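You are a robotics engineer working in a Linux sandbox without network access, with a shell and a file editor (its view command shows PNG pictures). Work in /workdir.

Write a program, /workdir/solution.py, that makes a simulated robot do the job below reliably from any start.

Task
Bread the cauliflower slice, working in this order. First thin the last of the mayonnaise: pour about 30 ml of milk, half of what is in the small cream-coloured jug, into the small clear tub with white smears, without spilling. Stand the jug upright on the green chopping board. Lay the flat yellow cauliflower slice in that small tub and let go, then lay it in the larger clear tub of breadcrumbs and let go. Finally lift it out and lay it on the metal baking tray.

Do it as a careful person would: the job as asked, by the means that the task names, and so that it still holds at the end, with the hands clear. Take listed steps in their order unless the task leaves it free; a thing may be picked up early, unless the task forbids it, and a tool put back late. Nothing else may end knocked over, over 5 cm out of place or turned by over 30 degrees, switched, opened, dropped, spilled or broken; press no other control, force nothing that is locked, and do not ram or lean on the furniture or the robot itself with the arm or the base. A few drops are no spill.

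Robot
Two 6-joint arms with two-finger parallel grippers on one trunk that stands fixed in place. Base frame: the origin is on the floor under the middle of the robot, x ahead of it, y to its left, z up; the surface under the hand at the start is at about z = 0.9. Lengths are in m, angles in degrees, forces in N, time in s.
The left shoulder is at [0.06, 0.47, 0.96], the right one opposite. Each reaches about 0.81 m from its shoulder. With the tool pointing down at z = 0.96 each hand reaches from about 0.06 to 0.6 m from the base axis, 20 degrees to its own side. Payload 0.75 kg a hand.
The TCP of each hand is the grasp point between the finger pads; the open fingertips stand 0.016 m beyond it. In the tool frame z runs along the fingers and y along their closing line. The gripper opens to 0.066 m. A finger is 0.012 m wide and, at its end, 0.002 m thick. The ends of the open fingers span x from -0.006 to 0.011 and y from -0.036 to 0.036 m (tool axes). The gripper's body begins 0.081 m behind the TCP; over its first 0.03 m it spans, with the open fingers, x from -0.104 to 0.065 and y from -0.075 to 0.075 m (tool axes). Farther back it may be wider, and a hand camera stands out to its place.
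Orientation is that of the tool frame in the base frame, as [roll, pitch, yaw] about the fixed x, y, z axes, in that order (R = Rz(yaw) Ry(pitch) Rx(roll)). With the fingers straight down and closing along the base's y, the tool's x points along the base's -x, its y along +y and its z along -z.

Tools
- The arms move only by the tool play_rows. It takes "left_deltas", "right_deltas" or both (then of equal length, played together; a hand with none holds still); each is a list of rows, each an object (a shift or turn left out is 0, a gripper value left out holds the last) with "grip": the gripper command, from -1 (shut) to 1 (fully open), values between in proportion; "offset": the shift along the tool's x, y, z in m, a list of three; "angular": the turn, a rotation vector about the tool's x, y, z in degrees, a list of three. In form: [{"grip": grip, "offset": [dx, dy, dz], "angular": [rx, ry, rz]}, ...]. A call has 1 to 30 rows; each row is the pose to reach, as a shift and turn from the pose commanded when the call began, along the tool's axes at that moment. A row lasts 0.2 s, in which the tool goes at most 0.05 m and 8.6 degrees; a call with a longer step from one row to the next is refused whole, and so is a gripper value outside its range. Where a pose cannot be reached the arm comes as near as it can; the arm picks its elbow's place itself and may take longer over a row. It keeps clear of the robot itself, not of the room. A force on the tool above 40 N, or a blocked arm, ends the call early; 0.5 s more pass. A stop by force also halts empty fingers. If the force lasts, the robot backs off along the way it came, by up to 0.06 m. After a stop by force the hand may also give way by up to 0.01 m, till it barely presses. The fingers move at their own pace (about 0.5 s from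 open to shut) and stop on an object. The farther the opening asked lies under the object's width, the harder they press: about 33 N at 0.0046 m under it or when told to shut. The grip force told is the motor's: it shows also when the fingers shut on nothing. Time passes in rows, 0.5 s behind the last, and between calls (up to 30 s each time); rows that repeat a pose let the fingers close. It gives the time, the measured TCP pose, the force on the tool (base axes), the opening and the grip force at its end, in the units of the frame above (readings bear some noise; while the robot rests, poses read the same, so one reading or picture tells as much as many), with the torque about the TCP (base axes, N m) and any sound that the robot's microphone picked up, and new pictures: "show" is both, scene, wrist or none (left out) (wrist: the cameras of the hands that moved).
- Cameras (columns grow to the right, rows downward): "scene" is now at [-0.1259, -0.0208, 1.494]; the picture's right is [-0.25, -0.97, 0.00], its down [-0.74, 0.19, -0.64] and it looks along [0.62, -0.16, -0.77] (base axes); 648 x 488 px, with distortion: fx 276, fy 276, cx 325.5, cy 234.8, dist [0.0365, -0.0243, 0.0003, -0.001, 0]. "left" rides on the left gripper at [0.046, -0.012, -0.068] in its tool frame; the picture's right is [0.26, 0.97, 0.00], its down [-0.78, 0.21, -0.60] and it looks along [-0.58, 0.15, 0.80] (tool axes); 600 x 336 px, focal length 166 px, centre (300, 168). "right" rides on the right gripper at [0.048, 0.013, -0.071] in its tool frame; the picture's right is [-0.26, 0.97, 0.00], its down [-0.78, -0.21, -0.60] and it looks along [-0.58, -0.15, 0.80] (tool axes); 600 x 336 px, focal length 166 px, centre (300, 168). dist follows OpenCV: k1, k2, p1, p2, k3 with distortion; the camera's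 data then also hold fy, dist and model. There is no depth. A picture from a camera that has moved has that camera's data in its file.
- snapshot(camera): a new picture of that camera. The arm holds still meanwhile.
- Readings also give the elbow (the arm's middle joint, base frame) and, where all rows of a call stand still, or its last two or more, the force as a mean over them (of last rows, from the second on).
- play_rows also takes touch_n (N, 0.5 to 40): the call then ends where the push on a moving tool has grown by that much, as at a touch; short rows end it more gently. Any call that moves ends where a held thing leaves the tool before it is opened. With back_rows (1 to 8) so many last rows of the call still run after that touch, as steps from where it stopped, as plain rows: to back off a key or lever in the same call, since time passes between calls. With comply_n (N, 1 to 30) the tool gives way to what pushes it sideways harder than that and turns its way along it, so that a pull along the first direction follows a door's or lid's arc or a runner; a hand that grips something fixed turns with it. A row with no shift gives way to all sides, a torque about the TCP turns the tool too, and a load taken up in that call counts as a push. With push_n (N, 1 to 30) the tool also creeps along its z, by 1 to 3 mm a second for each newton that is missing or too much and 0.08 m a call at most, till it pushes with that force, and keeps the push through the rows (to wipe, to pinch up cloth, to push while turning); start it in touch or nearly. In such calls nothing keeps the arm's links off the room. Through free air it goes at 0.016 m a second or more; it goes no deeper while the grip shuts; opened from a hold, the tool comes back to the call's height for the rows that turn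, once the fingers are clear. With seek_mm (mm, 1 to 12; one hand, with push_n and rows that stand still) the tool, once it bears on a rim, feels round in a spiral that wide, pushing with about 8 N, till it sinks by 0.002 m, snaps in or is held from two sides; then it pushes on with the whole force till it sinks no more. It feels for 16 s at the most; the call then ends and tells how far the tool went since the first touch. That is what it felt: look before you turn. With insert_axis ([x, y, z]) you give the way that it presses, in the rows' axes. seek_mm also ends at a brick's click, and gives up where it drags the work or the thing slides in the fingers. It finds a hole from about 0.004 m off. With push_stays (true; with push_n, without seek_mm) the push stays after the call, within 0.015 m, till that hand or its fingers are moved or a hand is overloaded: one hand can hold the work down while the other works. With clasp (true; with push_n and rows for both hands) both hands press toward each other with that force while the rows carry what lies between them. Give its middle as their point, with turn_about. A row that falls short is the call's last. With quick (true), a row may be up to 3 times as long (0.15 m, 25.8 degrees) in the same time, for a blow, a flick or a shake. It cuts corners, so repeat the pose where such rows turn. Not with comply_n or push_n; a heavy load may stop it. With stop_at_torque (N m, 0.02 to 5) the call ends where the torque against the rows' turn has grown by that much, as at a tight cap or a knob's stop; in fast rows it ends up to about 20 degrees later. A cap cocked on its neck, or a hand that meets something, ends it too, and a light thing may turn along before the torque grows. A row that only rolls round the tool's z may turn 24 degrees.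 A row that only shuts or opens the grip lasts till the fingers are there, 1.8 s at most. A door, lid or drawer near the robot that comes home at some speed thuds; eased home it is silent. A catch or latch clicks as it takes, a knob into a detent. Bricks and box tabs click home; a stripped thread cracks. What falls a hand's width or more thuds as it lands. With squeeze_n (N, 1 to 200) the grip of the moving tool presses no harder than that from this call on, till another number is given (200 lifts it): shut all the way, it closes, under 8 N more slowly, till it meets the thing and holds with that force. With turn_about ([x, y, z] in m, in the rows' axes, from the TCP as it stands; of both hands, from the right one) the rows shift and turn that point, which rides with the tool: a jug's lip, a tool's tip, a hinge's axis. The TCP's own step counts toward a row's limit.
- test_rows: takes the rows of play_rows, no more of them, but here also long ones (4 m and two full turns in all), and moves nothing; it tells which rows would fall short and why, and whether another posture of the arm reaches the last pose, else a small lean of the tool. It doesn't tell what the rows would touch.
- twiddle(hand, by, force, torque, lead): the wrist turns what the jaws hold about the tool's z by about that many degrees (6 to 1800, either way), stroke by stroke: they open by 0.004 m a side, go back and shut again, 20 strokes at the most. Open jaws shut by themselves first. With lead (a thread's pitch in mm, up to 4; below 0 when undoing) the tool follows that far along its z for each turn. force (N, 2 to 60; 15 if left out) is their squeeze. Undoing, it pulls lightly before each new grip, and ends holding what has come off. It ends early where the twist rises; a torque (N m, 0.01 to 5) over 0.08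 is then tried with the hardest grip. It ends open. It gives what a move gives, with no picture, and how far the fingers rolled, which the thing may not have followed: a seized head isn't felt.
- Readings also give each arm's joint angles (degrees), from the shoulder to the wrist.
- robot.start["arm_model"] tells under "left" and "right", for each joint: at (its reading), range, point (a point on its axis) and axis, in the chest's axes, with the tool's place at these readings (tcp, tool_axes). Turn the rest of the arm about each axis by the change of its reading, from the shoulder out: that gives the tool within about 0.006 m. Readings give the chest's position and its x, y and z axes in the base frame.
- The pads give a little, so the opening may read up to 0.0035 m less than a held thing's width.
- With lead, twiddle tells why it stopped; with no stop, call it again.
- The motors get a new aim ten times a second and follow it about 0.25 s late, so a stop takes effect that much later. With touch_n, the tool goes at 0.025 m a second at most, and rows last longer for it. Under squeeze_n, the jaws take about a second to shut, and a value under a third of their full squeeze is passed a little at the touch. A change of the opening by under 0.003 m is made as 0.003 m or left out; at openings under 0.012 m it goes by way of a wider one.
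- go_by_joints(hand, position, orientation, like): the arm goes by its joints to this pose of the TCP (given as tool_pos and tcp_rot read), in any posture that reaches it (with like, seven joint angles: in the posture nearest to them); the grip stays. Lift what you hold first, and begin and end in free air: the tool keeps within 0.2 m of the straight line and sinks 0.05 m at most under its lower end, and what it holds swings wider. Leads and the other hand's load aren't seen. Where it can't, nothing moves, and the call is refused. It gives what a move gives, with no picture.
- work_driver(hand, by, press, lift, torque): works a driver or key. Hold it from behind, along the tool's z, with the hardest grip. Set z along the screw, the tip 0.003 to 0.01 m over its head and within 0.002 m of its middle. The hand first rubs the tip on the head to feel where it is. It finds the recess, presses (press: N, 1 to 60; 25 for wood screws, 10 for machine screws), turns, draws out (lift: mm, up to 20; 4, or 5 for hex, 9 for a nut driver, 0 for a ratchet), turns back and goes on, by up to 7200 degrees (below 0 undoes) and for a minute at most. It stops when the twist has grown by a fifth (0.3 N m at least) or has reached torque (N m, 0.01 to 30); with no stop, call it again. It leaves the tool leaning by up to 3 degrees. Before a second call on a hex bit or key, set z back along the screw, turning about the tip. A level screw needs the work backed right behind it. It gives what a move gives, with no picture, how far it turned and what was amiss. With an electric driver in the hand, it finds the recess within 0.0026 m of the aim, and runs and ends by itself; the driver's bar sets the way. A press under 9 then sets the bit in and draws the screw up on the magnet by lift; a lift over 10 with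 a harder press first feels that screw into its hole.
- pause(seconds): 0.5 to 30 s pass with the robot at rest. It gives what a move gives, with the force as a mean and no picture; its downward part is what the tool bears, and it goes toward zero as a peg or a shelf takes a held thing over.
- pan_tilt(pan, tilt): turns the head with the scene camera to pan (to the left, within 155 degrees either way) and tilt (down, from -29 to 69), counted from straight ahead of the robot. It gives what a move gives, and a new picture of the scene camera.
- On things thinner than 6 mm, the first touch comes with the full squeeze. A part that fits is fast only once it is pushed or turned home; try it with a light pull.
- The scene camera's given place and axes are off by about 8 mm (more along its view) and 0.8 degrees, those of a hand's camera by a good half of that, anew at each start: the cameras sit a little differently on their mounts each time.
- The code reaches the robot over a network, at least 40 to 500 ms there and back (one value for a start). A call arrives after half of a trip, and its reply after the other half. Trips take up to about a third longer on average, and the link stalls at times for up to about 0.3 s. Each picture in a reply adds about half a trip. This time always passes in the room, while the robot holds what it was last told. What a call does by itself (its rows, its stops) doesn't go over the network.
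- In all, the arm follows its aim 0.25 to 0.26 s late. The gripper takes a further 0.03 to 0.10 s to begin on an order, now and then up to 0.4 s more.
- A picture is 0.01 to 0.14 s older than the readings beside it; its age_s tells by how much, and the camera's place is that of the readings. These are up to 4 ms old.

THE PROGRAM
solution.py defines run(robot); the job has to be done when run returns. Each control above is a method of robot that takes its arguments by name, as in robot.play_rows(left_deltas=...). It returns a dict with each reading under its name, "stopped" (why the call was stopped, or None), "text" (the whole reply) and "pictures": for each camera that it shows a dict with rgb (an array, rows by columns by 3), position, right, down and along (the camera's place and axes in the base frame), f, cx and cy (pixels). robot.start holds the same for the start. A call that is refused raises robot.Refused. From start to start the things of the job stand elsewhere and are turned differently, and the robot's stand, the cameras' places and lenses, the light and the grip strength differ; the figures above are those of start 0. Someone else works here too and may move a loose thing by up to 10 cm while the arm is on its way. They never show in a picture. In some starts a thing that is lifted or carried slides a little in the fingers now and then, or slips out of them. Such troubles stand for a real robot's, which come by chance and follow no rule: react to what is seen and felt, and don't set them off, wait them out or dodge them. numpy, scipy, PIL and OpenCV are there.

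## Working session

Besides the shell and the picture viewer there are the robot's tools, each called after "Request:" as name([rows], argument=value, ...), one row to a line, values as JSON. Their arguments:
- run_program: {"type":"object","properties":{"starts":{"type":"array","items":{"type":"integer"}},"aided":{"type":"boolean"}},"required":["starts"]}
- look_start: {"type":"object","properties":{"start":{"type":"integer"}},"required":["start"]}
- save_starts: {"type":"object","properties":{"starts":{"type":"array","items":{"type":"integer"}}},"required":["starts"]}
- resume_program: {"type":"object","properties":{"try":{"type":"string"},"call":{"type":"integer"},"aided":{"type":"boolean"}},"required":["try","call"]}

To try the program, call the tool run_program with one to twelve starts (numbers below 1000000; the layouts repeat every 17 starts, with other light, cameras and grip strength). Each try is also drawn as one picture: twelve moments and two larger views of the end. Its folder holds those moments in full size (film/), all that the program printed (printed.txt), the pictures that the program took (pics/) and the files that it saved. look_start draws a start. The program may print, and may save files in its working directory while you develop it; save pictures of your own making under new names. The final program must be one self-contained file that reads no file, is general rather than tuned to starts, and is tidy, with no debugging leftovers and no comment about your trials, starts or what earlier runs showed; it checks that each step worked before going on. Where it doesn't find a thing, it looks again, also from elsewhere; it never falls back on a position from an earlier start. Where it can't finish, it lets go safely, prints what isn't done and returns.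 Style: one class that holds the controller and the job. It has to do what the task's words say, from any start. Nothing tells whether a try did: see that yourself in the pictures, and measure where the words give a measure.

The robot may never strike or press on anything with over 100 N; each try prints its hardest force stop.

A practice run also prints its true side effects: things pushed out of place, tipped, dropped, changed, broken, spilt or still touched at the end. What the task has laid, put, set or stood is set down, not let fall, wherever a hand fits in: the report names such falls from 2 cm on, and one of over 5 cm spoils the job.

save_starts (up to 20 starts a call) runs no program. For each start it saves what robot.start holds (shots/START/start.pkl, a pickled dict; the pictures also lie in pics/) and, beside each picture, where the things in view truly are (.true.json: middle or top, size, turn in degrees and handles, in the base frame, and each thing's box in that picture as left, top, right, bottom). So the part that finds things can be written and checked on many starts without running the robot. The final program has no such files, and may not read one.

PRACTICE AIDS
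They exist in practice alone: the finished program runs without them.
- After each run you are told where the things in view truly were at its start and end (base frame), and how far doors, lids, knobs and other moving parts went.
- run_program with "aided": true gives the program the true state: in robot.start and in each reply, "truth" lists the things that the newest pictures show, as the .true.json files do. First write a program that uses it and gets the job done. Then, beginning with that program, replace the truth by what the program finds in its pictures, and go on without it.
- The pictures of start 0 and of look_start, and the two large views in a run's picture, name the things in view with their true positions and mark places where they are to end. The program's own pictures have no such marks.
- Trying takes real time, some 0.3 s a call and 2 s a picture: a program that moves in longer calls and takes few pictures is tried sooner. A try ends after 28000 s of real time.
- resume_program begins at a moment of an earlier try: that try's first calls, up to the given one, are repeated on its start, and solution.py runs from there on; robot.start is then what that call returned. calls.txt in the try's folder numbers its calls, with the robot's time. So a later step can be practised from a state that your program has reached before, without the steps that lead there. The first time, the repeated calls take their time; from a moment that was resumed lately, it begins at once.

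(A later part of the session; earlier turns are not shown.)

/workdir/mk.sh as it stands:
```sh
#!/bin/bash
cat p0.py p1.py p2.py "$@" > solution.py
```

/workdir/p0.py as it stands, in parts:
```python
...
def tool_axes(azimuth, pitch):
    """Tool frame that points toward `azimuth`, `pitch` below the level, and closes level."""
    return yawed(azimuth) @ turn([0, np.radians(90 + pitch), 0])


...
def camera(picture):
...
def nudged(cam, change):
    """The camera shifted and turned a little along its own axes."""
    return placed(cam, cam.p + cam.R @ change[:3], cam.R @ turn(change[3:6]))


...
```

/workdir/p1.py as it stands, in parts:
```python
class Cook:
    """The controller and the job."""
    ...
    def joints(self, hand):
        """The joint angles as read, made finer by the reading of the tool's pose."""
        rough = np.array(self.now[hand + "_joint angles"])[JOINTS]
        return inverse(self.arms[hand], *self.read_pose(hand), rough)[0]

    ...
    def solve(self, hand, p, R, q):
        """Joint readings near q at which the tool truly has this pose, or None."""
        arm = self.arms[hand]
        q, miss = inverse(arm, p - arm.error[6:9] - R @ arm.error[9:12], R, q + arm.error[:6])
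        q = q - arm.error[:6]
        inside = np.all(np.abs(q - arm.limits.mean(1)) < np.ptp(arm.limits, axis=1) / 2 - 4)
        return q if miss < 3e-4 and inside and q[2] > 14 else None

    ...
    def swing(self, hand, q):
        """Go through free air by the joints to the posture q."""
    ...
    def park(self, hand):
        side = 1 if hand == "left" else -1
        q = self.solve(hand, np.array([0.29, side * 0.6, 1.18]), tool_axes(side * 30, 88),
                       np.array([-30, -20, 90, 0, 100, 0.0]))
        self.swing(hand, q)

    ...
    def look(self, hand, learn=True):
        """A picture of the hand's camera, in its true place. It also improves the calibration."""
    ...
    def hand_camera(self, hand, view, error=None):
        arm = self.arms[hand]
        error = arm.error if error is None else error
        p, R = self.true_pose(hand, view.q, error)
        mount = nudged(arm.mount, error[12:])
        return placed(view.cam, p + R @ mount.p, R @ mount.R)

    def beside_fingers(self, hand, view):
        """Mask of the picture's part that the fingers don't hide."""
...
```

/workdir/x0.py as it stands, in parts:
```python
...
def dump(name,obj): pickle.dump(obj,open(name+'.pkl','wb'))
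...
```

```bash
cd /workdir
cat > x7.py <<'E'
def run(robot):
    c=Cook(robot); h='right'; out={'truth':[]}
    c.park('left'); c.park('right')
    c.now=robot.pan_tilt(pan=-9,tilt=47); c.map=camera(c.now['pictures']['scene']); out['truth'].append(c.now['truth'])
    raw=[]
    for p,az,pitch in [((0.38,-0.42,1.12),0,100),((0.36,-0.2,1.1),60,90),((0.34,0.0,1.1),20,85)]:
        c.swing(h,c.solve(h,np.array(p),tool_axes(az,pitch),c.joints(h))); c.look(h)
    c.swing(h,c.solve(h,np.array([0.46,-0.24,1.12]),tool_axes(80,60),np.array([25,30,70,-110,-56,90.]))); c.look(h)
    out['views']=[c.hand_camera(h,v) for v in c.arms[h].views]
    for v,w in zip(out['views'],c.arms[h].views): v.free=c.beside_fingers(h,w)
    out['scene']=nudged(c.map,c.scene_error); out['raw']=c.map
    r=robot.snapshot(camera='scene'); out['truth'].append(r['truth']); out['late']=nudged(camera(r['pictures']['scene']),c.scene_error)
    dump('data',out)
E
./mk.sh x0.py x7.py
```

```text
(no output)
```

Request:
run_program(starts=[20,21,22,23,24,25,26,27,28,29,30,31], aided=true)

```text
start 20: the program crashed; ended at 19 s after 7 calls; force stops 0; side effects: none; picture: runs/016_start20/film.png
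truly, at the start (base frame, m): milk jug middle [0.518, -0.04, 0.95], turned 0.0 degrees; mayonnaise tub middle [0.301, -0.177, 0.92], turned 111.0 degrees; chopping board top [0.348, 0.293, 0.907], turned 178.0 degrees; narrow cauliflower slice middle [0.278, 0.003, 0.908], turned -2.0 degrees; mayo tub top [0.301, -0.177, 0.904], turned 111.0 degrees; crumb tub top [0.354, -0.407, 0.904], turned -88.0 degrees; tray top [0.67, -0.25, 0.904], turned -90.0 degrees; crumb tub middle [0.354, -0.407, 0.926], turned -88.0 degrees; chopping board middle [0.348, 0.293, 0.903], turned 178.0 degrees; top right drawer unit drawer middle [0.459, -0.4, 0.781], slid to 0.0 (shut 0.0, open 0.475)
truly, at the end (base frame, m): milk jug middle [0.518, -0.04, 0.95], turned 0.0 degrees; mayonnaise tub middle [0.301, -0.177, 0.92], turned 111.0 degrees; chopping board top [0.348, 0.293, 0.907], turned 178.0 degrees; narrow cauliflower slice middle [0.278, 0.003, 0.908], turned -2.0 degrees; mayo tub top [0.301, -0.177, 0.904], turned 111.0 degrees; crumb tub top [0.354, -0.407, 0.904], turned -88.0 degrees; tray top [0.67, -0.25, 0.904], turned -90.0 degrees; crumb tub middle [0.354, -0.407, 0.926], turned -88.0 degrees; baking tray middle [0.67, -0.25, 0.909], turned -90.0 degrees; top right drawer unit drawer middle [0.459, -0.4, 0.781], slid to 0.0 (shut 0.0, open 0.475); chopping board middle [0.348, 0.293, 0.903], turned 178.0 degrees; herb jar lid middle [0.73, 0.05, 1.028], turned -90.0 degrees
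truly, parts that move: top right drawer unit drawer slides from 0 (shut) to 475 (open) mm: 0 at the start, 0 to 0 on the way, 0 at the end
7.5 calib 1 72 1 [ 0.7 -0.7  0.5  0.9  0.3 -2.7] [-0.3 -0.3 -0.1  0.1 -0.1  0.1  3.8 -2.   5.4] [-2.6 -1.2  1.5] 0.32
7.5 calib 1 69 1 [ 0.4 -0.5  0.1  0.5  0.5 -3.1] [-0.1 -0.4  0.   0.1 -0.2 -0.   3.8 -2.   5.3] [-3.1  1.1  1.7] 0.29
7.5 calib 1 69 1 [ 0.6 -0.6  0.4  0.9  0.4 -2.8] [-0.2 -0.3 -0.   0.1 -0.1  0.   3.8 -2.   5.3] [-2.6 -0.5  1.4] 0.29
17.9 calib 2 60 2 [ 0.1 -1.1  1.6  0.9 -0.7 -3.6] [-0.7  0.6  0.3 -2.4 -2.3 -0.2  4.  -1.7  5.4] [ 3.6 -0.9 11.8] 0.39
17.9 calib 2 78 2 [ 0.1 -1.2  1.8  0.9 -0.9 -3.6] [-0.7  0.6  0.3 -2.4 -2.2 -0.2  4.  -1.7  5.4] [ 3.5 -0.8 12.6] 0.39
Traceback (most recent call last):
  File "solution.py", line 661, in run
    c.swing(h,c.solve(h,np.array(p),tool_axes(az,pitch),c.joints(h))); c.look(h)
    ~~~~~~~^^^^^^^^^^^^^^^^^^^^^^^^^^^^^^^^^^^^^^^^^^^^^^^^^^^^^^^^^^
  File "solution.py", line 482, in swing
    p, R = forward(arm, q)[:2]
           ~~~~~~~^^^^^^^^
  File "solution.py", line 56, in forward
    R = R @ turn(arm.axes[i] * np.radians(q[i] - arm.zero[i]))
                                          ~^^^
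TypeError: 'NoneType' object is not subscriptable

start 21: the program crashed; ended at 18 s after 7 calls; force stops 0; side effects: none; picture: runs/016_start21/film.png
truly, at the start (base frame, m): milk jug middle [0.518, -0.04, 0.95], turned 0.0 degrees; mayonnaise tub middle [0.42, -0.17, 0.92], turned -90.0 degrees; chopping board top [0.401, 0.266, 0.907], turned 33.0 degrees; narrow cauliflower slice middle [0.356, 0.004, 0.908], turned 146.0 degrees; mayo tub top [0.42, -0.17, 0.904], turned -90.0 degrees; crumb tub top [0.343, -0.407, 0.904], turned 80.0 degrees; tray top [0.67, -0.25, 0.904], turned -90.0 degrees; crumb tub middle [0.343, -0.407, 0.926], turned 80.0 degrees; chopping board middle [0.401, 0.266, 0.903], turned 33.0 degrees; top right drawer unit drawer middle [0.459, -0.4, 0.781], slid to 0.0 (shut 0.0, open 0.475)
truly, at the end (base frame, m): milk jug middle [0.518, -0.04, 0.95], turned 0.0 degrees; mayonnaise tub middle [0.42, -0.17, 0.92], turned -90.0 degrees; chopping board top [0.401, 0.266, 0.907], turned 33.0 degrees; narrow cauliflower slice middle [0.356, 0.004, 0.908], turned 146.0 degrees; mayo tub top [0.42, -0.17, 0.904], turned -90.0 degrees; crumb tub top [0.343, -0.407, 0.904], turned 80.0 degrees; tray top [0.67, -0.25, 0.904], turned -90.0 degrees; crumb tub middle [0.343, -0.407, 0.926], turned 80.0 degrees; baking tray middle [0.67, -0.25, 0.909], turned -90.0 degrees; top right drawer unit drawer middle [0.459, -0.4, 0.781], slid to 0.0 (shut 0.0, open 0.475); kitchen scale tare button middle [0.534, 0.855, 0.919], slid to -0.0 (shut 0.0, open 0.002); chopping board middle [0.401, 0.266, 0.903], turned 33.0 degrees
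truly, parts that move: top right drawer unit drawer slides from 0 (shut) to 475 (open) mm: 0 at the start, 0 to 0 on the way, 0 at the end; kitchen scale tare button slides from 0 (shut) to 2 (open) mm: -0 at the start, -0 to -0 on the way, -0 at the end
6.9 calib 1 79 1 [ 1.6  0.1  0.6 -5.  -0.6 -1.3] [-0.2 -0.2 -0.2  0.1 -0.1  0.2  4.9 -1.  -0.2] [-1.3 -1.1  0.4] 0.35
6.9 calib 1 61 1 [ 1.4  0.2  0.5 -5.4 -0.6 -1.4] [-0.1 -0.1 -0.1  0.  -0.   0.1  4.7 -0.9 -0.2] [-1.1 -0.7  0.2] 0.31
6.9 calib 1 62 1 [ 1.4  0.2  0.4 -5.3 -0.6 -1.4] [-0.1 -0.1 -0.1  0.  -0.   0.1  4.7 -0.9 -0.2] [-1.1 -0.7  0.2] 0.31
17.9 calib 2 72 2 [ 1.2 -0.9  1.2 -4.9 -0.2 -1.3] [ 0.4  0.1 -1.1  0.  -4.6  1.6  4.5 -1.4  0. ] [ 0.9 -0.1 -4.3] 0.48
17.9 calib 2 73 2 [ 1.1 -1.   1.4 -4.9 -0.3 -1.4] [ 0.4  0.2 -0.9  0.1 -4.3  1.4  4.6 -1.4  0. ] [ 1.5 -0.1 -3.9] 0.47
Traceback (most recent call last):
  File "solution.py", line 661, in run
    c.swing(h,c.solve(h,np.array(p),tool_axes(az,pitch),c.joints(h))); c.look(h)
    ~~~~~~~^^^^^^^^^^^^^^^^^^^^^^^^^^^^^^^^^^^^^^^^^^^^^^^^^^^^^^^^^^
  File "solution.py", line 482, in swing
    p, R = forward(arm, q)[:2]
           ~~~~~~~^^^^^^^^
  File "solution.py", line 56, in forward
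    R = R @ turn(arm.axes[i] * np.radians(q[i] - arm.zero[i]))
                                          ~^^^
TypeError: 'NoneType' object is not subscriptable

start 22: the program crashed; ended at 18 s after 7 calls; force stops 0; side effects: none; picture: runs/016_start22/film.png
truly, at the start (base frame, m): milk jug middle [0.568, -0.14, 0.95], turned 0.0 degrees; mayonnaise tub middle [0.419, -0.281, 0.92], turned 177.0 degrees; chopping board top [0.403, 0.205, 0.907], turned 82.0 degrees; narrow cauliflower slice middle [0.338, -0.113, 0.908], turned -108.0 degrees; mayo tub top [0.419, -0.281, 0.904], turned 177.0 degrees; crumb tub top [0.383, -0.527, 0.904], turned -1.0 degrees; tray top [0.72, -0.35, 0.904], turned -90.0 degrees; crumb tub middle [0.383, -0.527, 0.926], turned -1.0 degrees; chopping board middle [0.403, 0.205, 0.903], turned 82.0 degrees; top right drawer unit drawer middle [0.509, -0.5, 0.781], slid to 0.0 (shut 0.0, open 0.475)
truly, at the end (base frame, m): milk jug middle [0.568, -0.14, 0.95], turned 0.0 degrees; mayonnaise tub middle [0.419, -0.281, 0.92], turned 177.0 degrees; chopping board top [0.403, 0.205, 0.907], turned 82.0 degrees; narrow cauliflower slice middle [0.338, -0.113, 0.908], turned -108.0 degrees; mayo tub top [0.419, -0.281, 0.904], turned 177.0 degrees; crumb tub top [0.383, -0.527, 0.904], turned -1.0 degrees; tray top [0.72, -0.35, 0.904], turned -90.0 degrees; crumb tub middle [0.383, -0.527, 0.926], turned -1.0 degrees; baking tray middle [0.72, -0.35, 0.909], turned -90.0 degrees; kitchen scale tare button middle [0.584, 0.755, 0.919], slid to -0.0 (shut 0.0, open 0.002); top right drawer unit drawer middle [0.509, -0.5, 0.781], slid to 0.0 (shut 0.0, open 0.475); herb jar lid middle [0.78, -0.05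, 1.028], turned -90.0 degrees
truly, parts that move: top right drawer unit drawer slides from 0 (shut) to 475 (open) mm: 0 at the start, 0 to 0 on the way, 0 at the end; kitchen scale tare button slides from 0 (shut) to 2 (open) mm: -0 at the start, -0 to -0 on the way, -0 at the end
6.4 calib 1 52 1 [ 1.4  0.5  0.3  4.1  1.  -2.2] [ 0.1  0.   0.1 -0.   0.  -0.1 -5.1  0.3  6.1] [0.2 1.9 0.7] 0.63
6.4 calib 1 75 1 [ 1.1  0.9  0.2  4.9  0.9 -2.3] [ 0.2 -0.   0.1 -0.1 -0.  -0.1 -5.   0.1  5.9] [0.1 3.3 0.9] 0.33
6.4 calib 1 68 1 [ 1.1  0.8  0.4  5.   0.8 -2.4] [ 0.2 -0.1  0.  -0.1 -0.  -0.1 -4.8 -0.   5.9] [-0.3  2.5  0.9] 0.32
18.0 calib 2 58 2 [-1.4 -2.5  4.   4.5  0.5 -4.3] [ 1.   0.8  0.1 -1.6 -2.4  0.  -4.9  0.1  5.7] [12.3  7.7 -3.1] 0.56
18.0 calib 2 66 2 [-1.5 -2.4  3.9  4.5  0.4 -4.5] [ 1.   0.8  0.1 -2.1 -1.7 -0.1 -4.7  0.2  5.7] [12.2  7.1 -3.3] 0.56
Traceback (most recent call last):
  File "solution.py", line 661, in run
    c.swing(h,c.solve(h,np.array(p),tool_axes(az,pitch),c.joints(h))); c.look(h)
    ~~~~~~~^^^^^^^^^^^^^^^^^^^^^^^^^^^^^^^^^^^^^^^^^^^^^^^^^^^^^^^^^^
  File "solution.py", line 482, in swing
    p, R = forward(arm, q)[:2]
           ~~~~~~~^^^^^^^^
  File "solution.py", line 56, in forward
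    R = R @ turn(arm.axes[i] * np.radians(q[i] - arm.zero[i]))
                                          ~^^^
TypeError: 'NoneType' object is not subscriptable

start 23: the program crashed; ended at 20 s after 7 calls; force stops 0; side effects: none; picture: runs/016_start23/film.png
truly, at the start (base frame, m): milk jug middle [0.518, -0.19, 0.95], turned 0.0 degrees; mayonnaise tub middle [0.353, -0.295, 0.92], turned 177.0 degrees; chopping board top [0.397, 0.147, 0.907], turned 65.0 degrees; narrow cauliflower slice middle [0.271, -0.118, 0.908], turned -70.0 degrees; mayo tub top [0.353, -0.295, 0.904], turned 177.0 degrees; crumb tub top [0.36, -0.551, 0.904], turned -121.0 degrees; tray top [0.67, -0.4, 0.904], turned -90.0 degrees; crumb tub middle [0.36, -0.551, 0.926], turned -121.0 degrees; top right drawer unit drawer middle [0.459, -0.55, 0.781], slid to 0.0 (shut 0.0, open 0.475); chopping board middle [0.397, 0.147, 0.903], turned 65.0 degrees; baking tray middle [0.67, -0.4, 0.909], turned -90.0 degrees
truly, at the end (base frame, m): milk jug middle [0.518, -0.19, 0.95], turned 0.0 degrees; mayonnaise tub middle [0.353, -0.295, 0.92], turned 177.0 degrees; chopping board top [0.397, 0.147, 0.907], turned 65.0 degrees; narrow cauliflower slice middle [0.271, -0.118, 0.908], turned -70.0 degrees; mayo tub top [0.353, -0.295, 0.904], turned 177.0 degrees; crumb tub top [0.36, -0.551, 0.904], turned -121.0 degrees; tray top [0.67, -0.4, 0.904], turned -90.0 degrees; kitchen scale tare button middle [0.534, 0.705, 0.919], slid to -0.0 (shut 0.0, open 0.002); crumb tub middle [0.36, -0.551, 0.926], turned -121.0 degrees; herb jar lid middle [0.73, -0.1, 1.028], turned -90.0 degrees; chopping board middle [0.397, 0.147, 0.903], turned 65.0 degrees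; herb jar middle [0.73, -0.1, 0.967], turned -90.0 degrees; baking tray middle [0.67, -0.4, 0.909], turned -90.0 degrees; top left drawer unit drawer middle [0.457, 0.7, 0.78], slid to 0.0 (shut 0.0, open 0.475)
truly, parts that move: top right drawer unit drawer slides from 0 (shut) to 475 (open) mm: 0 at the start, 0 to 0 on the way, 0 at the end; top left drawer unit drawer slides from 0 (shut) to 475 (open) mm: 0 at the start, 0 to 0 on the way, 0 at the end; kitchen scale tare button slides from 0 (shut) to 2 (open) mm: -0 at the start, -0 to -0 on the way, -0 at the end
6.2 calib 1 71 1 [-0.4 -0.4  0.   0.4  0.1  1.8] [-0.2  0.4  0.   0.1  0.2  0.   0.2 -3.9 -5.3] [ 2.3 -2.8 -0.7] 0.77
6.2 calib 1 75 1 [-0.3 -0.1  0.2  1.1 -1.1  2.7] [-0.2  0.4 -0.1  0.1  0.2  0.2  0.1 -3.2 -6.8] [ 2.8 -4.2 -1.1] 0.3
6.2 calib 1 65 1 [-0.3 -0.1  0.1  1.  -0.9  2.7] [-0.1  0.4 -0.1  0.1  0.2  0.1  0.1 -3.2 -6.8] [ 2.8 -3.2 -1.1] 0.3
19.7 calib 2 79 2 [ 0.  -0.8  1.   1.3 -1.3  3. ] [ 0.   0.2 -0.2 -0.7 -0.7  0.2  0.5 -3.3 -6.8] [ 1.5 -0.7 -0.4] 0.32
19.7 calib 2 61 2 [ 0.  -0.7  0.9  1.2 -1.2  3. ] [ 0.   0.2 -0.2 -0.5 -0.6  0.2  0.5 -3.3 -6.8] [ 1.4 -0.8 -0.6] 0.33
Traceback (most recent call last):
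  File "solution.py", line 661, in run
    c.swing(h,c.solve(h,np.array(p),tool_axes(az,pitch),c.joints(h))); c.look(h)
    ~~~~~~~^^^^^^^^^^^^^^^^^^^^^^^^^^^^^^^^^^^^^^^^^^^^^^^^^^^^^^^^^^
  File "solution.py", line 482, in swing
    p, R = forward(arm, q)[:2]
           ~~~~~~~^^^^^^^^
  File "solution.py", line 56, in forward
    R = R @ turn(arm.axes[i] * np.radians(q[i] - arm.zero[i]))
                                          ~^^^
TypeError: 'NoneType' object is not subscriptable

start 24: the program crashed; ended at 20 s after 7 calls; force stops 0; side effects: none; picture: runs/016_start24/film.png
truly, at the start (base frame, m): milk jug middle [0.568, -0.14, 0.95], turned 0.0 degrees; mayonnaise tub middle [0.376, -0.294, 0.92], turned 179.0 degrees; chopping board top [0.441, 0.23, 0.907], turned 162.0 degrees; narrow cauliflower slice middle [0.36, -0.097, 0.908], turned 66.0 degrees; mayo tub top [0.376, -0.294, 0.904], turned 179.0 degrees; crumb tub top [0.381, -0.521, 0.904], turned 9.0 degrees; tray top [0.72, -0.35, 0.904], turned -90.0 degrees; crumb tub middle [0.381, -0.521, 0.926], turned 9.0 degrees; chopping board middle [0.441, 0.23, 0.903], turned 162.0 degrees
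truly, at the end (base frame, m): milk jug middle [0.568, -0.14, 0.95], turned 0.0 degrees; mayonnaise tub middle [0.376, -0.294, 0.92], turned 179.0 degrees; chopping board top [0.441, 0.23, 0.907], turned 162.0 degrees; narrow cauliflower slice middle [0.36, -0.097, 0.908], turned 66.0 degrees; mayo tub top [0.376, -0.294, 0.904], turned 179.0 degrees; crumb tub top [0.381, -0.521, 0.904], turned 9.0 degrees; tray top [0.72, -0.35, 0.904], turned -90.0 degrees; crumb tub middle [0.381, -0.521, 0.926], turned 9.0 degrees; kitchen scale tare button middle [0.584, 0.755, 0.919], slid to -0.0 (shut 0.0, open 0.002); baking tray middle [0.72, -0.35, 0.909], turned -90.0 degrees
truly, parts that move: kitchen scale tare button slides from 0 (shut) to 2 (open) mm: -0 at the start, -0 to -0 on the way, -0 at the end; top right drawer unit drawer slides from 0 (shut) to 475 (open) mm: 0 at the start, 0 to 0 on the way, 0 at the end
6.8 calib 1 75 1 [-0.7 -0.   0.1 -1.2  0.8 -1. ] [ 0.  -0.5  0.1 -0.  -0.2 -0.1  2.4  0.5 -0.6] [-3.4  3.5  2.5] 0.3
6.8 calib 1 63 1 [-0.7 -0.   0.2 -1.   0.6 -1. ] [-0.  -0.4  0.   0.  -0.2 -0.   2.4  0.5 -0.6] [-3.2  2.6  2. ] 0.28
6.8 calib 1 61 1 [-0.6 -0.   0.3 -1.   0.6 -1. ] [-0.  -0.4  0.   0.  -0.2 -0.   2.4  0.5 -0.6] [-3.1  2.3  2. ] 0.29
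19.4 calib 2 67 2 [-0.5 -0.3  0.7 -0.8  0.4 -0.7] [ 0.1 -0.6 -0.   0.1 -0.3  0.   2.6  0.4 -0.6] [-4.5  3.5  1.8] 0.27
19.4 calib 2 65 2 [-0.5 -0.2  0.5 -0.8  0.4 -0.7] [ 0.1 -0.6 -0.   0.5 -0.2  0.   2.6  0.4 -0.6] [-4.8  3.3  1.7] 0.27
Traceback (most recent call last):
  File "solution.py", line 661, in run
    c.swing(h,c.solve(h,np.array(p),tool_axes(az,pitch),c.joints(h))); c.look(h)
    ~~~~~~~^^^^^^^^^^^^^^^^^^^^^^^^^^^^^^^^^^^^^^^^^^^^^^^^^^^^^^^^^^
  File "solution.py", line 482, in swing
    p, R = forward(arm, q)[:2]
           ~~~~~~~^^^^^^^^
  File "solution.py", line 56, in forward
    R = R @ turn(arm.axes[i] * np.radians(q[i] - arm.zero[i]))
                                          ~^^^
TypeError: 'NoneType' object is not subscriptable

start 25: the program crashed; ended at 20 s after 7 calls; force stops 0; side effects: none; picture: runs/016_start25/film.png
truly, at the start (base frame, m): milk jug middle [0.568, -0.09, 0.95], turned 0.0 degrees; mayonnaise tub middle [0.496, -0.221, 0.92], turned -180.0 degrees; chopping board top [0.438, 0.248, 0.907], turned -155.0 degrees; narrow cauliflower slice middle [0.33, -0.052, 0.908], turned -93.0 degrees; mayo tub top [0.496, -0.221, 0.904], turned -180.0 degrees; crumb tub top [0.402, -0.524, 0.904], turned -94.0 degrees; tray top [0.72, -0.3, 0.904], turned -90.0 degrees; crumb tub middle [0.402, -0.524, 0.926], turned -94.0 degrees; chopping board middle [0.438, 0.248, 0.903], turned -155.0 degrees
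truly, at the end (base frame, m): milk jug middle [0.568, -0.09, 0.95], turned 0.0 degrees; mayonnaise tub middle [0.496, -0.221, 0.92], turned -180.0 degrees; chopping board top [0.438, 0.248, 0.907], turned -155.0 degrees; narrow cauliflower slice middle [0.33, -0.052, 0.908], turned -93.0 degrees; mayo tub top [0.496, -0.221, 0.904], turned -180.0 degrees; crumb tub top [0.402, -0.524, 0.904], turned -94.0 degrees; tray top [0.72, -0.3, 0.904], turned -90.0 degrees; crumb tub middle [0.402, -0.524, 0.926], turned -94.0 degrees; baking tray middle [0.72, -0.3, 0.909], turned -90.0 degrees; top right drawer unit drawer middle [0.509, -0.45, 0.781], slid to 0.0 (shut 0.0, open 0.475); kitchen scale tare button middle [0.584, 0.805, 0.919], slid to -0.0 (shut 0.0, open 0.002)
truly, parts that move: kitchen scale tare button slides from 0 (shut) to 2 (open) mm: -0 at the start, -0 to -0 on the way, -0 at the end; top right drawer unit drawer slides from 0 (shut) to 475 (open) mm: 0 at the start, 0 to 0 on the way, 0 at the end
6.6 calib 1 60 1 [-0.1 -0.4  0.1  3.5 -2.  -4.3] [-0.2 -0.5 -0.2  0.1 -0.2  0.2 -0.6 -1.8  6.1] [-4.  -0.4  0.8] 0.44
6.6 calib 1 64 1 [-0.1 -0.4  0.1  3.3 -2.  -4.3] [-0.2 -0.5 -0.3  0.1 -0.2  0.2 -0.6 -1.8  6.1] [-4.  -0.7  0.5] 0.38
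6.6 calib 1 80 1 [-0.2 -0.4  0.1  3.3 -1.9 -4.3] [-0.2 -0.5 -0.2  0.1 -0.2  0.2 -0.6 -1.8  6.1] [-4.  -0.1  0.8] 0.37
19.3 calib 2 69 2 [-0.5 -1.7  2.4  3.3 -3.3 -4.7] [-0.4  0.4  0.4 -2.5 -2.6 -0.4 -0.3 -1.5  6.2] [2.6 1.3 9.5] 0.38
19.3 calib 2 71 2 [-0.4 -1.8  2.5  3.3 -3.3 -4.6] [-0.4  0.4  0.4 -2.7 -2.8 -0.4 -0.3 -1.6  6.2] [2.6 1.4 9.7] 0.38
Traceback (most recent call last):
  File "solution.py", line 661, in run
    c.swing(h,c.solve(h,np.array(p),tool_axes(az,pitch),c.joints(h))); c.look(h)
    ~~~~~~~^^^^^^^^^^^^^^^^^^^^^^^^^^^^^^^^^^^^^^^^^^^^^^^^^^^^^^^^^^
  File "solution.py", line 482, in swing
    p, R = forward(arm, q)[:2]
           ~~~~~~~^^^^^^^^
  File "solution.py", line 56, in forward
    R = R @ turn(arm.axes[i] * np.radians(q[i] - arm.zero[i]))
                                          ~^^^
TypeError: 'NoneType' object is not subscriptable

start 26: the program crashed; ended at 19 s after 7 calls; force stops 0; side effects: none; picture: runs/016_start26/film.png
truly, at the start (base frame, m): milk jug middle [0.518, -0.14, 0.95], turned 0.0 degrees; mayonnaise tub middle [0.424, -0.279, 0.92], turned 173.0 degrees; chopping board top [0.488, 0.159, 0.907], turned 2.0 degrees; narrow cauliflower slice middle [0.283, -0.084, 0.908], turned -25.0 degrees; mayo tub top [0.424, -0.279, 0.904], turned 173.0 degrees; crumb tub top [0.332, -0.525, 0.904], turned 173.0 degrees; tray top [0.67, -0.35, 0.904], turned -90.0 degrees; crumb tub middle [0.332, -0.525, 0.926], turned 173.0 degrees; top right drawer unit drawer middle [0.459, -0.5, 0.781], slid to 0.0 (shut 0.0, open 0.475); baking tray middle [0.67, -0.35, 0.909], turned -90.0 degrees; chopping board middle [0.488, 0.159, 0.903], turned 2.0 degrees
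truly, at the end (base frame, m): milk jug middle [0.518, -0.14, 0.95], turned 0.0 degrees; mayonnaise tub middle [0.424, -0.279, 0.92], turned 173.0 degrees; chopping board top [0.488, 0.159, 0.907], turned 2.0 degrees; narrow cauliflower slice middle [0.283, -0.084, 0.908], turned -25.0 degrees; mayo tub top [0.424, -0.279, 0.904], turned 173.0 degrees; crumb tub top [0.332, -0.525, 0.904], turned 173.0 degrees; tray top [0.67, -0.35, 0.904], turned -90.0 degrees; crumb tub middle [0.332, -0.525, 0.926], turned 173.0 degrees; baking tray middle [0.67, -0.35, 0.909], turned -90.0 degrees; herb jar lid middle [0.73, -0.05, 1.028], turned -90.0 degrees; herb jar middle [0.73, -0.05, 0.967], turned -90.0 degrees; chopping board middle [0.488, 0.159, 0.903], turned 2.0 degrees; top right drawer unit drawer middle [0.459, -0.5, 0.781], slid to 0.0 (shut 0.0, open 0.475)
truly, parts that move: top right drawer unit drawer slides from 0 (shut) to 475 (open) mm: 0 at the start, 0 to 0 on the way, 0 at the end
5.9 calib 1 71 1 [-0.1 -0.6  0.8  2.3 -2.1  1.1] [-0.6  0.2 -0.3  0.2  0.1  0.4  3.  -3.1 -7.7] [  1.1 -13.2  -1.3] 0.37
5.9 calib 1 71 1 [-0.1 -0.6  0.7  2.3 -2.1  1. ] [-0.5  0.2 -0.3  0.2  0.1  0.4  3.1 -3.3 -7.3] [  0.9 -12.9  -1.4] 0.32
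5.9 calib 1 72 1 [-0.2 -0.6  0.8  2.3 -2.1  1. ] [-0.6  0.2 -0.3  0.2  0.1  0.4  3.1 -3.3 -7.3] [  0.8 -12.8  -1.3] 0.33
19.1 calib 2 63 2 [-0.3 -0.2 -0.4  2.4 -1.6  0.8] [-0.4 -0.1 -1.1  0.1 -0.1  1.1  3.4 -3.  -7.5] [ -0.8 -15.2  -4.5] 0.87
19.1 calib 2 62 2 [-0.3 -0.3 -0.3  2.4 -1.7  0.8] [-0.4 -0.  -1.   0.1 -0.1  1.   3.4 -2.9 -7.5] [ -0.7 -14.9  -4.1] 0.87
Traceback (most recent call last):
  File "solution.py", line 661, in run
    c.swing(h,c.solve(h,np.array(p),tool_axes(az,pitch),c.joints(h))); c.look(h)
    ~~~~~~~^^^^^^^^^^^^^^^^^^^^^^^^^^^^^^^^^^^^^^^^^^^^^^^^^^^^^^^^^^
  File "solution.py", line 482, in swing
    p, R = forward(arm, q)[:2]
           ~~~~~~~^^^^^^^^
  File "solution.py", line 56, in forward
    R = R @ turn(arm.axes[i] * np.radians(q[i] - arm.zero[i]))
                                          ~^^^
TypeError: 'NoneType' object is not subscriptable

start 27: the program crashed; ended at 19 s after 7 calls; force stops 0; side effects: none; picture: runs/016_start27/film.png
truly, at the start (base frame, m): milk jug middle [0.518, -0.09, 0.95], turned 0.0 degrees; mayonnaise tub middle [0.313, -0.229, 0.92], turned 95.0 degrees; chopping board top [0.466, 0.17, 0.907], turned 6.0 degrees; narrow cauliflower slice middle [0.344, -0.036, 0.908], turned 127.0 degrees; mayo tub top [0.313, -0.229, 0.904], turned 95.0 degrees; crumb tub top [0.329, -0.487, 0.904], turned 114.0 degrees; tray top [0.67, -0.3, 0.904], turned -90.0 degrees; crumb tub middle [0.329, -0.487, 0.926], turned 114.0 degrees; chopping board middle [0.466, 0.17, 0.903], turned 6.0 degrees
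truly, at the end (base frame, m): milk jug middle [0.518, -0.09, 0.95], turned 0.0 degrees; mayonnaise tub middle [0.313, -0.229, 0.92], turned 95.0 degrees; chopping board top [0.466, 0.17, 0.907], turned 6.0 degrees; narrow cauliflower slice middle [0.344, -0.036, 0.908], turned 127.0 degrees; mayo tub top [0.313, -0.229, 0.904], turned 95.0 degrees; crumb tub top [0.329, -0.487, 0.904], turned 114.0 degrees; tray top [0.67, -0.3, 0.904], turned -90.0 degrees; crumb tub middle [0.329, -0.487, 0.926], turned 114.0 degrees; baking tray middle [0.67, -0.3, 0.909], turned -90.0 degrees; top right drawer unit drawer middle [0.459, -0.45, 0.781], slid to 0.0 (shut 0.0, open 0.475); herb jar lid middle [0.73, 0.0, 1.028], turned -90.0 degrees; chopping board middle [0.466, 0.17, 0.903], turned 6.0 degrees; herb jar middle [0.73, 0.0, 0.967], turned -90.0 degrees
truly, parts that move: top right drawer unit drawer slides from 0 (shut) to 475 (open) mm: 0 at the start, 0 to 0 on the way, 0 at the end
6.6 calib 1 65 1 [-0.1  0.6  0.3  1.6  1.6 -2.2] [ 0.2 -0.4  0.1 -0.  -0.2 -0.2  3.2 -2.9  3.6] [-2.3  5.3  2.2] 0.31
6.6 calib 1 73 1 [-0.2  0.6  0.2  1.6  1.5 -2.3] [ 0.2 -0.4  0.1 -0.1 -0.2 -0.2  3.2 -2.9  3.6] [-2.4  5.7  2.3] 0.3
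6.6 calib 1 75 1 [-0.2  0.6  0.2  1.6  1.6 -2.3] [ 0.2 -0.4  0.1 -0.1 -0.2 -0.2  3.2 -2.9  3.6] [-2.4  6.   2.4] 0.3
19.0 calib 2 75 2 [-1.1 -0.9  1.8  1.6  1.5 -2.9] [ 0.8  0.  -0.1  0.1 -1.8  0.3  3.5 -2.9  3.6] [ 1.2  9.1 -1.4] 0.6
19.0 calib 2 73 2 [-1.1 -0.9  1.7  1.6  1.5 -3. ] [ 0.8  0.  -0.1  0.1 -1.8  0.3  3.5 -2.9  3.6] [ 1.2  8.9 -1.4] 0.6
Traceback (most recent call last):
  File "solution.py", line 661, in run
    c.swing(h,c.solve(h,np.array(p),tool_axes(az,pitch),c.joints(h))); c.look(h)
    ~~~~~~~^^^^^^^^^^^^^^^^^^^^^^^^^^^^^^^^^^^^^^^^^^^^^^^^^^^^^^^^^^
  File "solution.py", line 482, in swing
    p, R = forward(arm, q)[:2]
           ~~~~~~~^^^^^^^^
  File "solution.py", line 56, in forward
    R = R @ turn(arm.axes[i] * np.radians(q[i] - arm.zero[i]))
                                          ~^^^
TypeError: 'NoneType' object is not subscriptable

start 28: the program crashed; ended at 21 s after 7 calls; force stops 0; side effects: none; picture: runs/016_start28/film.png
truly, at the start (base frame, m): milk jug middle [0.518, -0.04, 0.95], turned 0.0 degrees; mayonnaise tub middle [0.42, -0.17, 0.92], turned -90.0 degrees; chopping board top [0.378, 0.273, 0.907], turned 10.0 degrees; narrow cauliflower slice middle [0.375, -0.038, 0.908], turned -171.0 degrees; mayo tub top [0.42, -0.17, 0.904], turned -90.0 degrees; crumb tub top [0.333, -0.421, 0.904], turned -2.0 degrees; tray top [0.67, -0.25, 0.904], turned -90.0 degrees; crumb tub middle [0.333, -0.421, 0.926], turned -2.0 degrees; chopping board middle [0.378, 0.273, 0.903], turned 10.0 degrees; top right drawer unit drawer middle [0.459, -0.4, 0.781], slid to 0.0 (shut 0.0, open 0.475)
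truly, at the end (base frame, m): milk jug middle [0.518, -0.04, 0.95], turned 0.0 degrees; mayonnaise tub middle [0.42, -0.17, 0.92], turned -90.0 degrees; chopping board top [0.378, 0.273, 0.907], turned 10.0 degrees; narrow cauliflower slice middle [0.375, -0.038, 0.908], turned -171.0 degrees; mayo tub top [0.42, -0.17, 0.904], turned -90.0 degrees; crumb tub top [0.333, -0.421, 0.904], turned -2.0 degrees; tray top [0.67, -0.25, 0.904], turned -90.0 degrees; crumb tub middle [0.333, -0.421, 0.926], turned -2.0 degrees; baking tray middle [0.67, -0.25, 0.909], turned -90.0 degrees; top right drawer unit drawer middle [0.459, -0.4, 0.781], slid to 0.0 (shut 0.0, open 0.475); kitchen scale tare button middle [0.534, 0.855, 0.919], slid to -0.0 (shut 0.0, open 0.002); chopping board middle [0.378, 0.273, 0.903], turned 10.0 degrees
truly, parts that move: top right drawer unit drawer slides from 0 (shut) to 475 (open) mm: 0 at the start, 0 to 0 on the way, 0 at the end; kitchen scale tare button slides from 0 (shut) to 2 (open) mm: -0 at the start, -0 to -0 on the way, -0 at the end
8.3 calib 1 79 1 [-0.4  0.4 -0.2  2.2  1.4 -3.7] [ 0.3 -0.5  0.2 -0.1 -0.2 -0.2 -1.2 -0.1  3. ] [-3.4 13.5  3.6] 0.36
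8.3 calib 1 66 1 [-0.3  0.4  0.1  2.9  1.6 -3.8] [ 0.2 -0.5  0.2 -0.1 -0.2 -0.2 -1.2 -0.1  3. ] [-3.4  7.4  2.8] 0.33
8.3 calib 1 65 1 [-0.4  0.4  0.1  3.   1.5 -3.9] [ 0.2 -0.5  0.1 -0.  -0.2 -0.2 -1.2 -0.1  3. ] [-3.5  7.3  2.8] 0.34
20.0 calib 2 60 2 [-0.3 -3.2  4.9  3.1 -0.2 -3.7] [ 0.3  0.3  0.6 -3.5 -4.4 -0.6 -0.9  0.2  3. ] [ 2.2 15.3  6.5] 0.51
20.0 calib 2 80 2 [-0.3 -3.3  5.2  3.1 -0.5 -3.7] [ 0.3  0.3  0.6 -3.5 -4.4 -0.6 -0.9  0.2  3. ] [ 2.8 15.6  7.5] 0.49
Traceback (most recent call last):
  File "solution.py", line 661, in run
    c.swing(h,c.solve(h,np.array(p),tool_axes(az,pitch),c.joints(h))); c.look(h)
    ~~~~~~~^^^^^^^^^^^^^^^^^^^^^^^^^^^^^^^^^^^^^^^^^^^^^^^^^^^^^^^^^^
  File "solution.py", line 482, in swing
    p, R = forward(arm, q)[:2]
           ~~~~~~~^^^^^^^^
  File "solution.py", line 56, in forward
    R = R @ turn(arm.axes[i] * np.radians(q[i] - arm.zero[i]))
                                          ~^^^
TypeError: 'NoneType' object is not subscriptable

start 29: the program crashed; ended at 21 s after 7 calls; force stops 0; side effects: none; picture: runs/016_start29/film.png
truly, at the start (base frame, m): milk jug middle [0.518, -0.14, 0.95], turned 0.0 degrees; mayonnaise tub middle [0.419, -0.282, 0.92], turned -179.0 degrees; chopping board top [0.358, 0.176, 0.907], turned 154.0 degrees; narrow cauliflower slice middle [0.338, -0.126, 0.908], turned -91.0 degrees; mayo tub top [0.419, -0.282, 0.904], turned -179.0 degrees; crumb tub top [0.322, -0.57, 0.904], turned 92.0 degrees; tray top [0.67, -0.35, 0.904], turned -90.0 degrees; crumb tub middle [0.322, -0.57, 0.926], turned 92.0 degrees; chopping board middle [0.358, 0.176, 0.903], turned 154.0 degrees
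truly, at the end (base frame, m): milk jug middle [0.518, -0.14, 0.95], turned 0.0 degrees; mayonnaise tub middle [0.419, -0.282, 0.92], turned -179.0 degrees; chopping board top [0.358, 0.176, 0.907], turned 154.0 degrees; narrow cauliflower slice middle [0.338, -0.126, 0.908], turned -91.0 degrees; mayo tub top [0.419, -0.282, 0.904], turned -179.0 degrees; crumb tub top [0.322, -0.57, 0.904], turned 92.0 degrees; tray top [0.67, -0.35, 0.904], turned -90.0 degrees; baking tray middle [0.67, -0.35, 0.909], turned -90.0 degrees; crumb tub middle [0.322, -0.57, 0.926], turned 92.0 degrees; herb jar lid middle [0.73, -0.05, 1.028], turned -90.0 degrees; chopping board middle [0.358, 0.176, 0.903], turned 154.0 degrees; herb jar middle [0.73, -0.05, 0.967], turned -90.0 degrees; top right drawer unit drawer middle [0.459, -0.5, 0.781], slid to 0.0 (shut 0.0, open 0.475)
truly, parts that move: top right drawer unit drawer slides from 0 (shut) to 475 (open) mm: 0 at the start, 0 to 0 on the way, 0 at the end
6.8 calib 1 64 1 [-0.2 -0.4 -0.   2.  -1.7  0.4] [ -0.2   0.1  -0.2   0.1   0.    0.2   2.8   1.2 -11.8] [ 0.4 -2.4 -0.4] 0.37
6.8 calib 1 80 1 [-0.2 -0.5 -0.   2.  -1.7  0.3] [ -0.2   0.1  -0.2   0.1   0.    0.2   2.8   1.2 -11.8] [ 0.2 -2.8 -0.5] 0.33
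6.8 calib 1 64 1 [-0.3 -0.5 -0.1  2.  -1.7  0.3] [ -0.2   0.1  -0.2   0.1   0.    0.2   2.8   1.2 -11.8] [ 0.2 -2.7 -0.6] 0.33
20.2 calib 2 74 2 [-0.2  0.4 -1.4  2.1 -1.3  0.2] [ -0.3  -0.1  -0.6   0.4   0.7   0.6   3.    1.3 -11.9] [-1.2 -5.1 -1.7] 0.45
20.2 calib 2 74 2 [-0.2  0.3 -1.4  2.1 -1.3  0.3] [ -0.3  -0.1  -0.6   0.3   0.5   0.6   2.9   1.2 -11.9] [-1.1 -4.9 -1.8] 0.45
Traceback (most recent call last):
  File "solution.py", line 661, in run
    c.swing(h,c.solve(h,np.array(p),tool_axes(az,pitch),c.joints(h))); c.look(h)
    ~~~~~~~^^^^^^^^^^^^^^^^^^^^^^^^^^^^^^^^^^^^^^^^^^^^^^^^^^^^^^^^^^
  File "solution.py", line 482, in swing
    p, R = forward(arm, q)[:2]
           ~~~~~~~^^^^^^^^
  File "solution.py", line 56, in forward
    R = R @ turn(arm.axes[i] * np.radians(q[i] - arm.zero[i]))
                                          ~^^^
TypeError: 'NoneType' object is not subscriptable

start 30: the program crashed; ended at 18 s after 7 calls; force stops 0; side effects: none; picture: runs/016_start30/film.png
truly, at the start (base frame, m): milk jug middle [0.518, -0.04, 0.95], turned 0.0 degrees; mayonnaise tub middle [0.405, -0.182, 0.92], turned -4.0 degrees; chopping board top [0.358, 0.309, 0.907], turned -176.0 degrees; narrow cauliflower slice middle [0.39, -0.009, 0.908], turned -106.0 degrees; mayo tub top [0.405, -0.182, 0.904], turned -4.0 degrees; crumb tub top [0.342, -0.428, 0.904], turned 54.0 degrees; tray top [0.67, -0.25, 0.904], turned -90.0 degrees; chopping board middle [0.358, 0.309, 0.903], turned -176.0 degrees; crumb tub middle [0.342, -0.428, 0.926], turned 54.0 degrees; baking tray middle [0.67, -0.25, 0.909], turned -90.0 degrees
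truly, at the end (base frame, m): milk jug middle [0.518, -0.04, 0.95], turned 0.0 degrees; mayonnaise tub middle [0.405, -0.182, 0.92], turned -4.0 degrees; chopping board top [0.358, 0.309, 0.907], turned -176.0 degrees; narrow cauliflower slice middle [0.39, -0.009, 0.908], turned -106.0 degrees; mayo tub top [0.405, -0.182, 0.904], turned -4.0 degrees; crumb tub top [0.342, -0.428, 0.904], turned 54.0 degrees; tray top [0.67, -0.25, 0.904], turned -90.0 degrees; crumb tub middle [0.342, -0.428, 0.926], turned 54.0 degrees; baking tray middle [0.67, -0.25, 0.909], turned -90.0 degrees; top right drawer unit drawer middle [0.459, -0.4, 0.781], slid to 0.0 (shut 0.0, open 0.475); chopping board middle [0.358, 0.309, 0.903], turned -176.0 degrees; kitchen scale tare button middle [0.534, 0.855, 0.919], slid to -0.0 (shut 0.0, open 0.002)
truly, parts that move: kitchen scale tare button slides from 0 (shut) to 2 (open) mm: -0 at the start, -0 to -0 on the way, -0 at the end; top right drawer unit drawer slides from 0 (shut) to 475 (open) mm: 0 at the start, 0 to 0 on the way, 0 at the end
6.7 calib 1 72 1 [-0.3 -0.2  0.1  1.4  0.9 -1.7] [ 0.  -0.4  0.1  0.  -0.2 -0.1  1.8 -2.8 -0.2] [-2.6  2.9  2.3] 0.43
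6.7 calib 1 79 1 [-0.3 -0.2  0.1  1.4  0.9 -1.7] [ 0.  -0.4  0.1  0.  -0.2 -0.1  1.8 -2.8 -0.2] [-2.7  3.   2.4] 0.41
6.7 calib 1 64 1 [-0.2 -0.2  0.2  1.5  0.8 -1.7] [-0.  -0.4  0.1  0.  -0.2 -0.1  1.8 -2.8 -0.2] [-2.6  2.3  2. ] 0.43
18.2 calib 2 71 2 [-0.6 -1.3  1.8  1.5  0.2 -2.1] [-0.   0.2  0.3 -1.7 -2.3 -0.2  2.1 -2.8 -0.2] [1.5 4.  5.1] 0.42
18.2 calib 2 73 2 [-0.6 -1.4  1.9  1.6  0.1 -2.1] [-0.   0.2  0.3 -1.8 -2.4 -0.2  2.1 -2.8 -0.2] [1.8 4.1 5.5] 0.42
Traceback (most recent call last):
  File "solution.py", line 661, in run
    c.swing(h,c.solve(h,np.array(p),tool_axes(az,pitch),c.joints(h))); c.look(h)
    ~~~~~~~^^^^^^^^^^^^^^^^^^^^^^^^^^^^^^^^^^^^^^^^^^^^^^^^^^^^^^^^^^
  File "solution.py", line 482, in swing
    p, R = forward(arm, q)[:2]
           ~~~~~~~^^^^^^^^
  File "solution.py", line 56, in forward
    R = R @ turn(arm.axes[i] * np.radians(q[i] - arm.zero[i]))
                                          ~^^^
TypeError: 'NoneType' object is not subscriptable

start 31: the program crashed; ended at 21 s after 7 calls; force stops 0; side effects: none; picture: runs/016_start31/film.png
truly, at the start (base frame, m): milk jug middle [0.518, -0.04, 0.95], turned 0.0 degrees; mayonnaise tub middle [0.42, -0.17, 0.92], turned -90.0 degrees; chopping board top [0.464, 0.231, 0.907], turned 8.0 degrees; narrow cauliflower slice middle [0.311, -0.012, 0.908], turned -153.0 degrees; mayo tub top [0.42, -0.17, 0.904], turned -90.0 degrees; crumb tub top [0.35, -0.386, 0.904], turned -74.0 degrees; tray top [0.67, -0.25, 0.904], turned -90.0 degrees; crumb tub middle [0.35, -0.386, 0.926], turned -74.0 degrees; chopping board middle [0.464, 0.231, 0.903], turned 8.0 degrees; top right drawer unit drawer middle [0.459, -0.4, 0.781], slid to 0.0 (shut 0.0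, open 0.475); baking tray middle [0.67, -0.25, 0.909], turned -90.0 degrees
truly, at the end (base frame, m): milk jug middle [0.518, -0.04, 0.95], turned 0.0 degrees; mayonnaise tub middle [0.42, -0.17, 0.92], turned -90.0 degrees; chopping board top [0.464, 0.231, 0.907], turned 8.0 degrees; narrow cauliflower slice middle [0.311, -0.012, 0.908], turned -153.0 degrees; mayo tub top [0.42, -0.17, 0.904], turned -90.0 degrees; crumb tub top [0.35, -0.386, 0.904], turned -74.0 degrees; tray top [0.67, -0.25, 0.904], turned -90.0 degrees; crumb tub middle [0.35, -0.386, 0.926], turned -74.0 degrees; baking tray middle [0.67, -0.25, 0.909], turned -90.0 degrees; top right drawer unit drawer middle [0.459, -0.4, 0.781], slid to 0.0 (shut 0.0, open 0.475); herb jar lid middle [0.73, 0.05, 1.028], turned -90.0 degrees
truly, parts that move: top right drawer unit drawer slides from 0 (shut) to 475 (open) mm: 0 at the start, 0 to 0 on the way, 0 at the end; kitchen scale tare button slides from 0 (shut) to 2 (open) mm: -0 at the start, -0 to -0 on the way, -0 at the end
7.6 calib 1 61 1 [ 1.2 -0.2 -0.  -3.9  1.  -1.4] [ 0.  -0.2  0.1  0.  -0.1 -0.1  0.4  1.4  2.9] [-1.   2.2  1.7] 0.29
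7.6 calib 1 66 1 [ 1.2 -0.2  0.  -4.   1.1 -1.5] [ 0.  -0.2  0.1  0.  -0.1 -0.1  0.4  1.4  2.9] [-1.1  2.1  1.8] 0.28
7.6 calib 1 62 1 [ 1.3 -0.3  0.1 -3.6  1.  -1.3] [-0.1 -0.1  0.1  0.  -0.1 -0.1  0.4  1.4  2.9] [-0.9  1.   1.5] 0.27
19.7 calib 2 68 2 [ 1.4  0.3 -0.6 -3.5  1.1 -1.4] [-0.4  0.2  0.   0.7 -1.4  0.2  0.3  1.3  3. ] [ 1.1 -0.9  4.3] 0.36
19.7 calib 2 67 2 [ 1.4  0.4 -0.6 -3.5  1.1 -1.4] [-0.5  0.2  0.   0.7 -1.4  0.2  0.3  1.3  3. ] [ 1.2 -1.3  4.2] 0.35
Traceback (most recent call last):
  File "solution.py", line 661, in run
    c.swing(h,c.solve(h,np.array(p),tool_axes(az,pitch),c.joints(h))); c.look(h)
    ~~~~~~~^^^^^^^^^^^^^^^^^^^^^^^^^^^^^^^^^^^^^^^^^^^^^^^^^^^^^^^^^^
  File "solution.py", line 482, in swing
    p, R = forward(arm, q)[:2]
           ~~~~~~~^^^^^^^^
  File "solution.py", line 56, in forward
    R = R @ turn(arm.axes[i] * np.radians(q[i] - arm.zero[i]))
                                          ~^^^
TypeError: 'NoneType' object is not subscriptable
```

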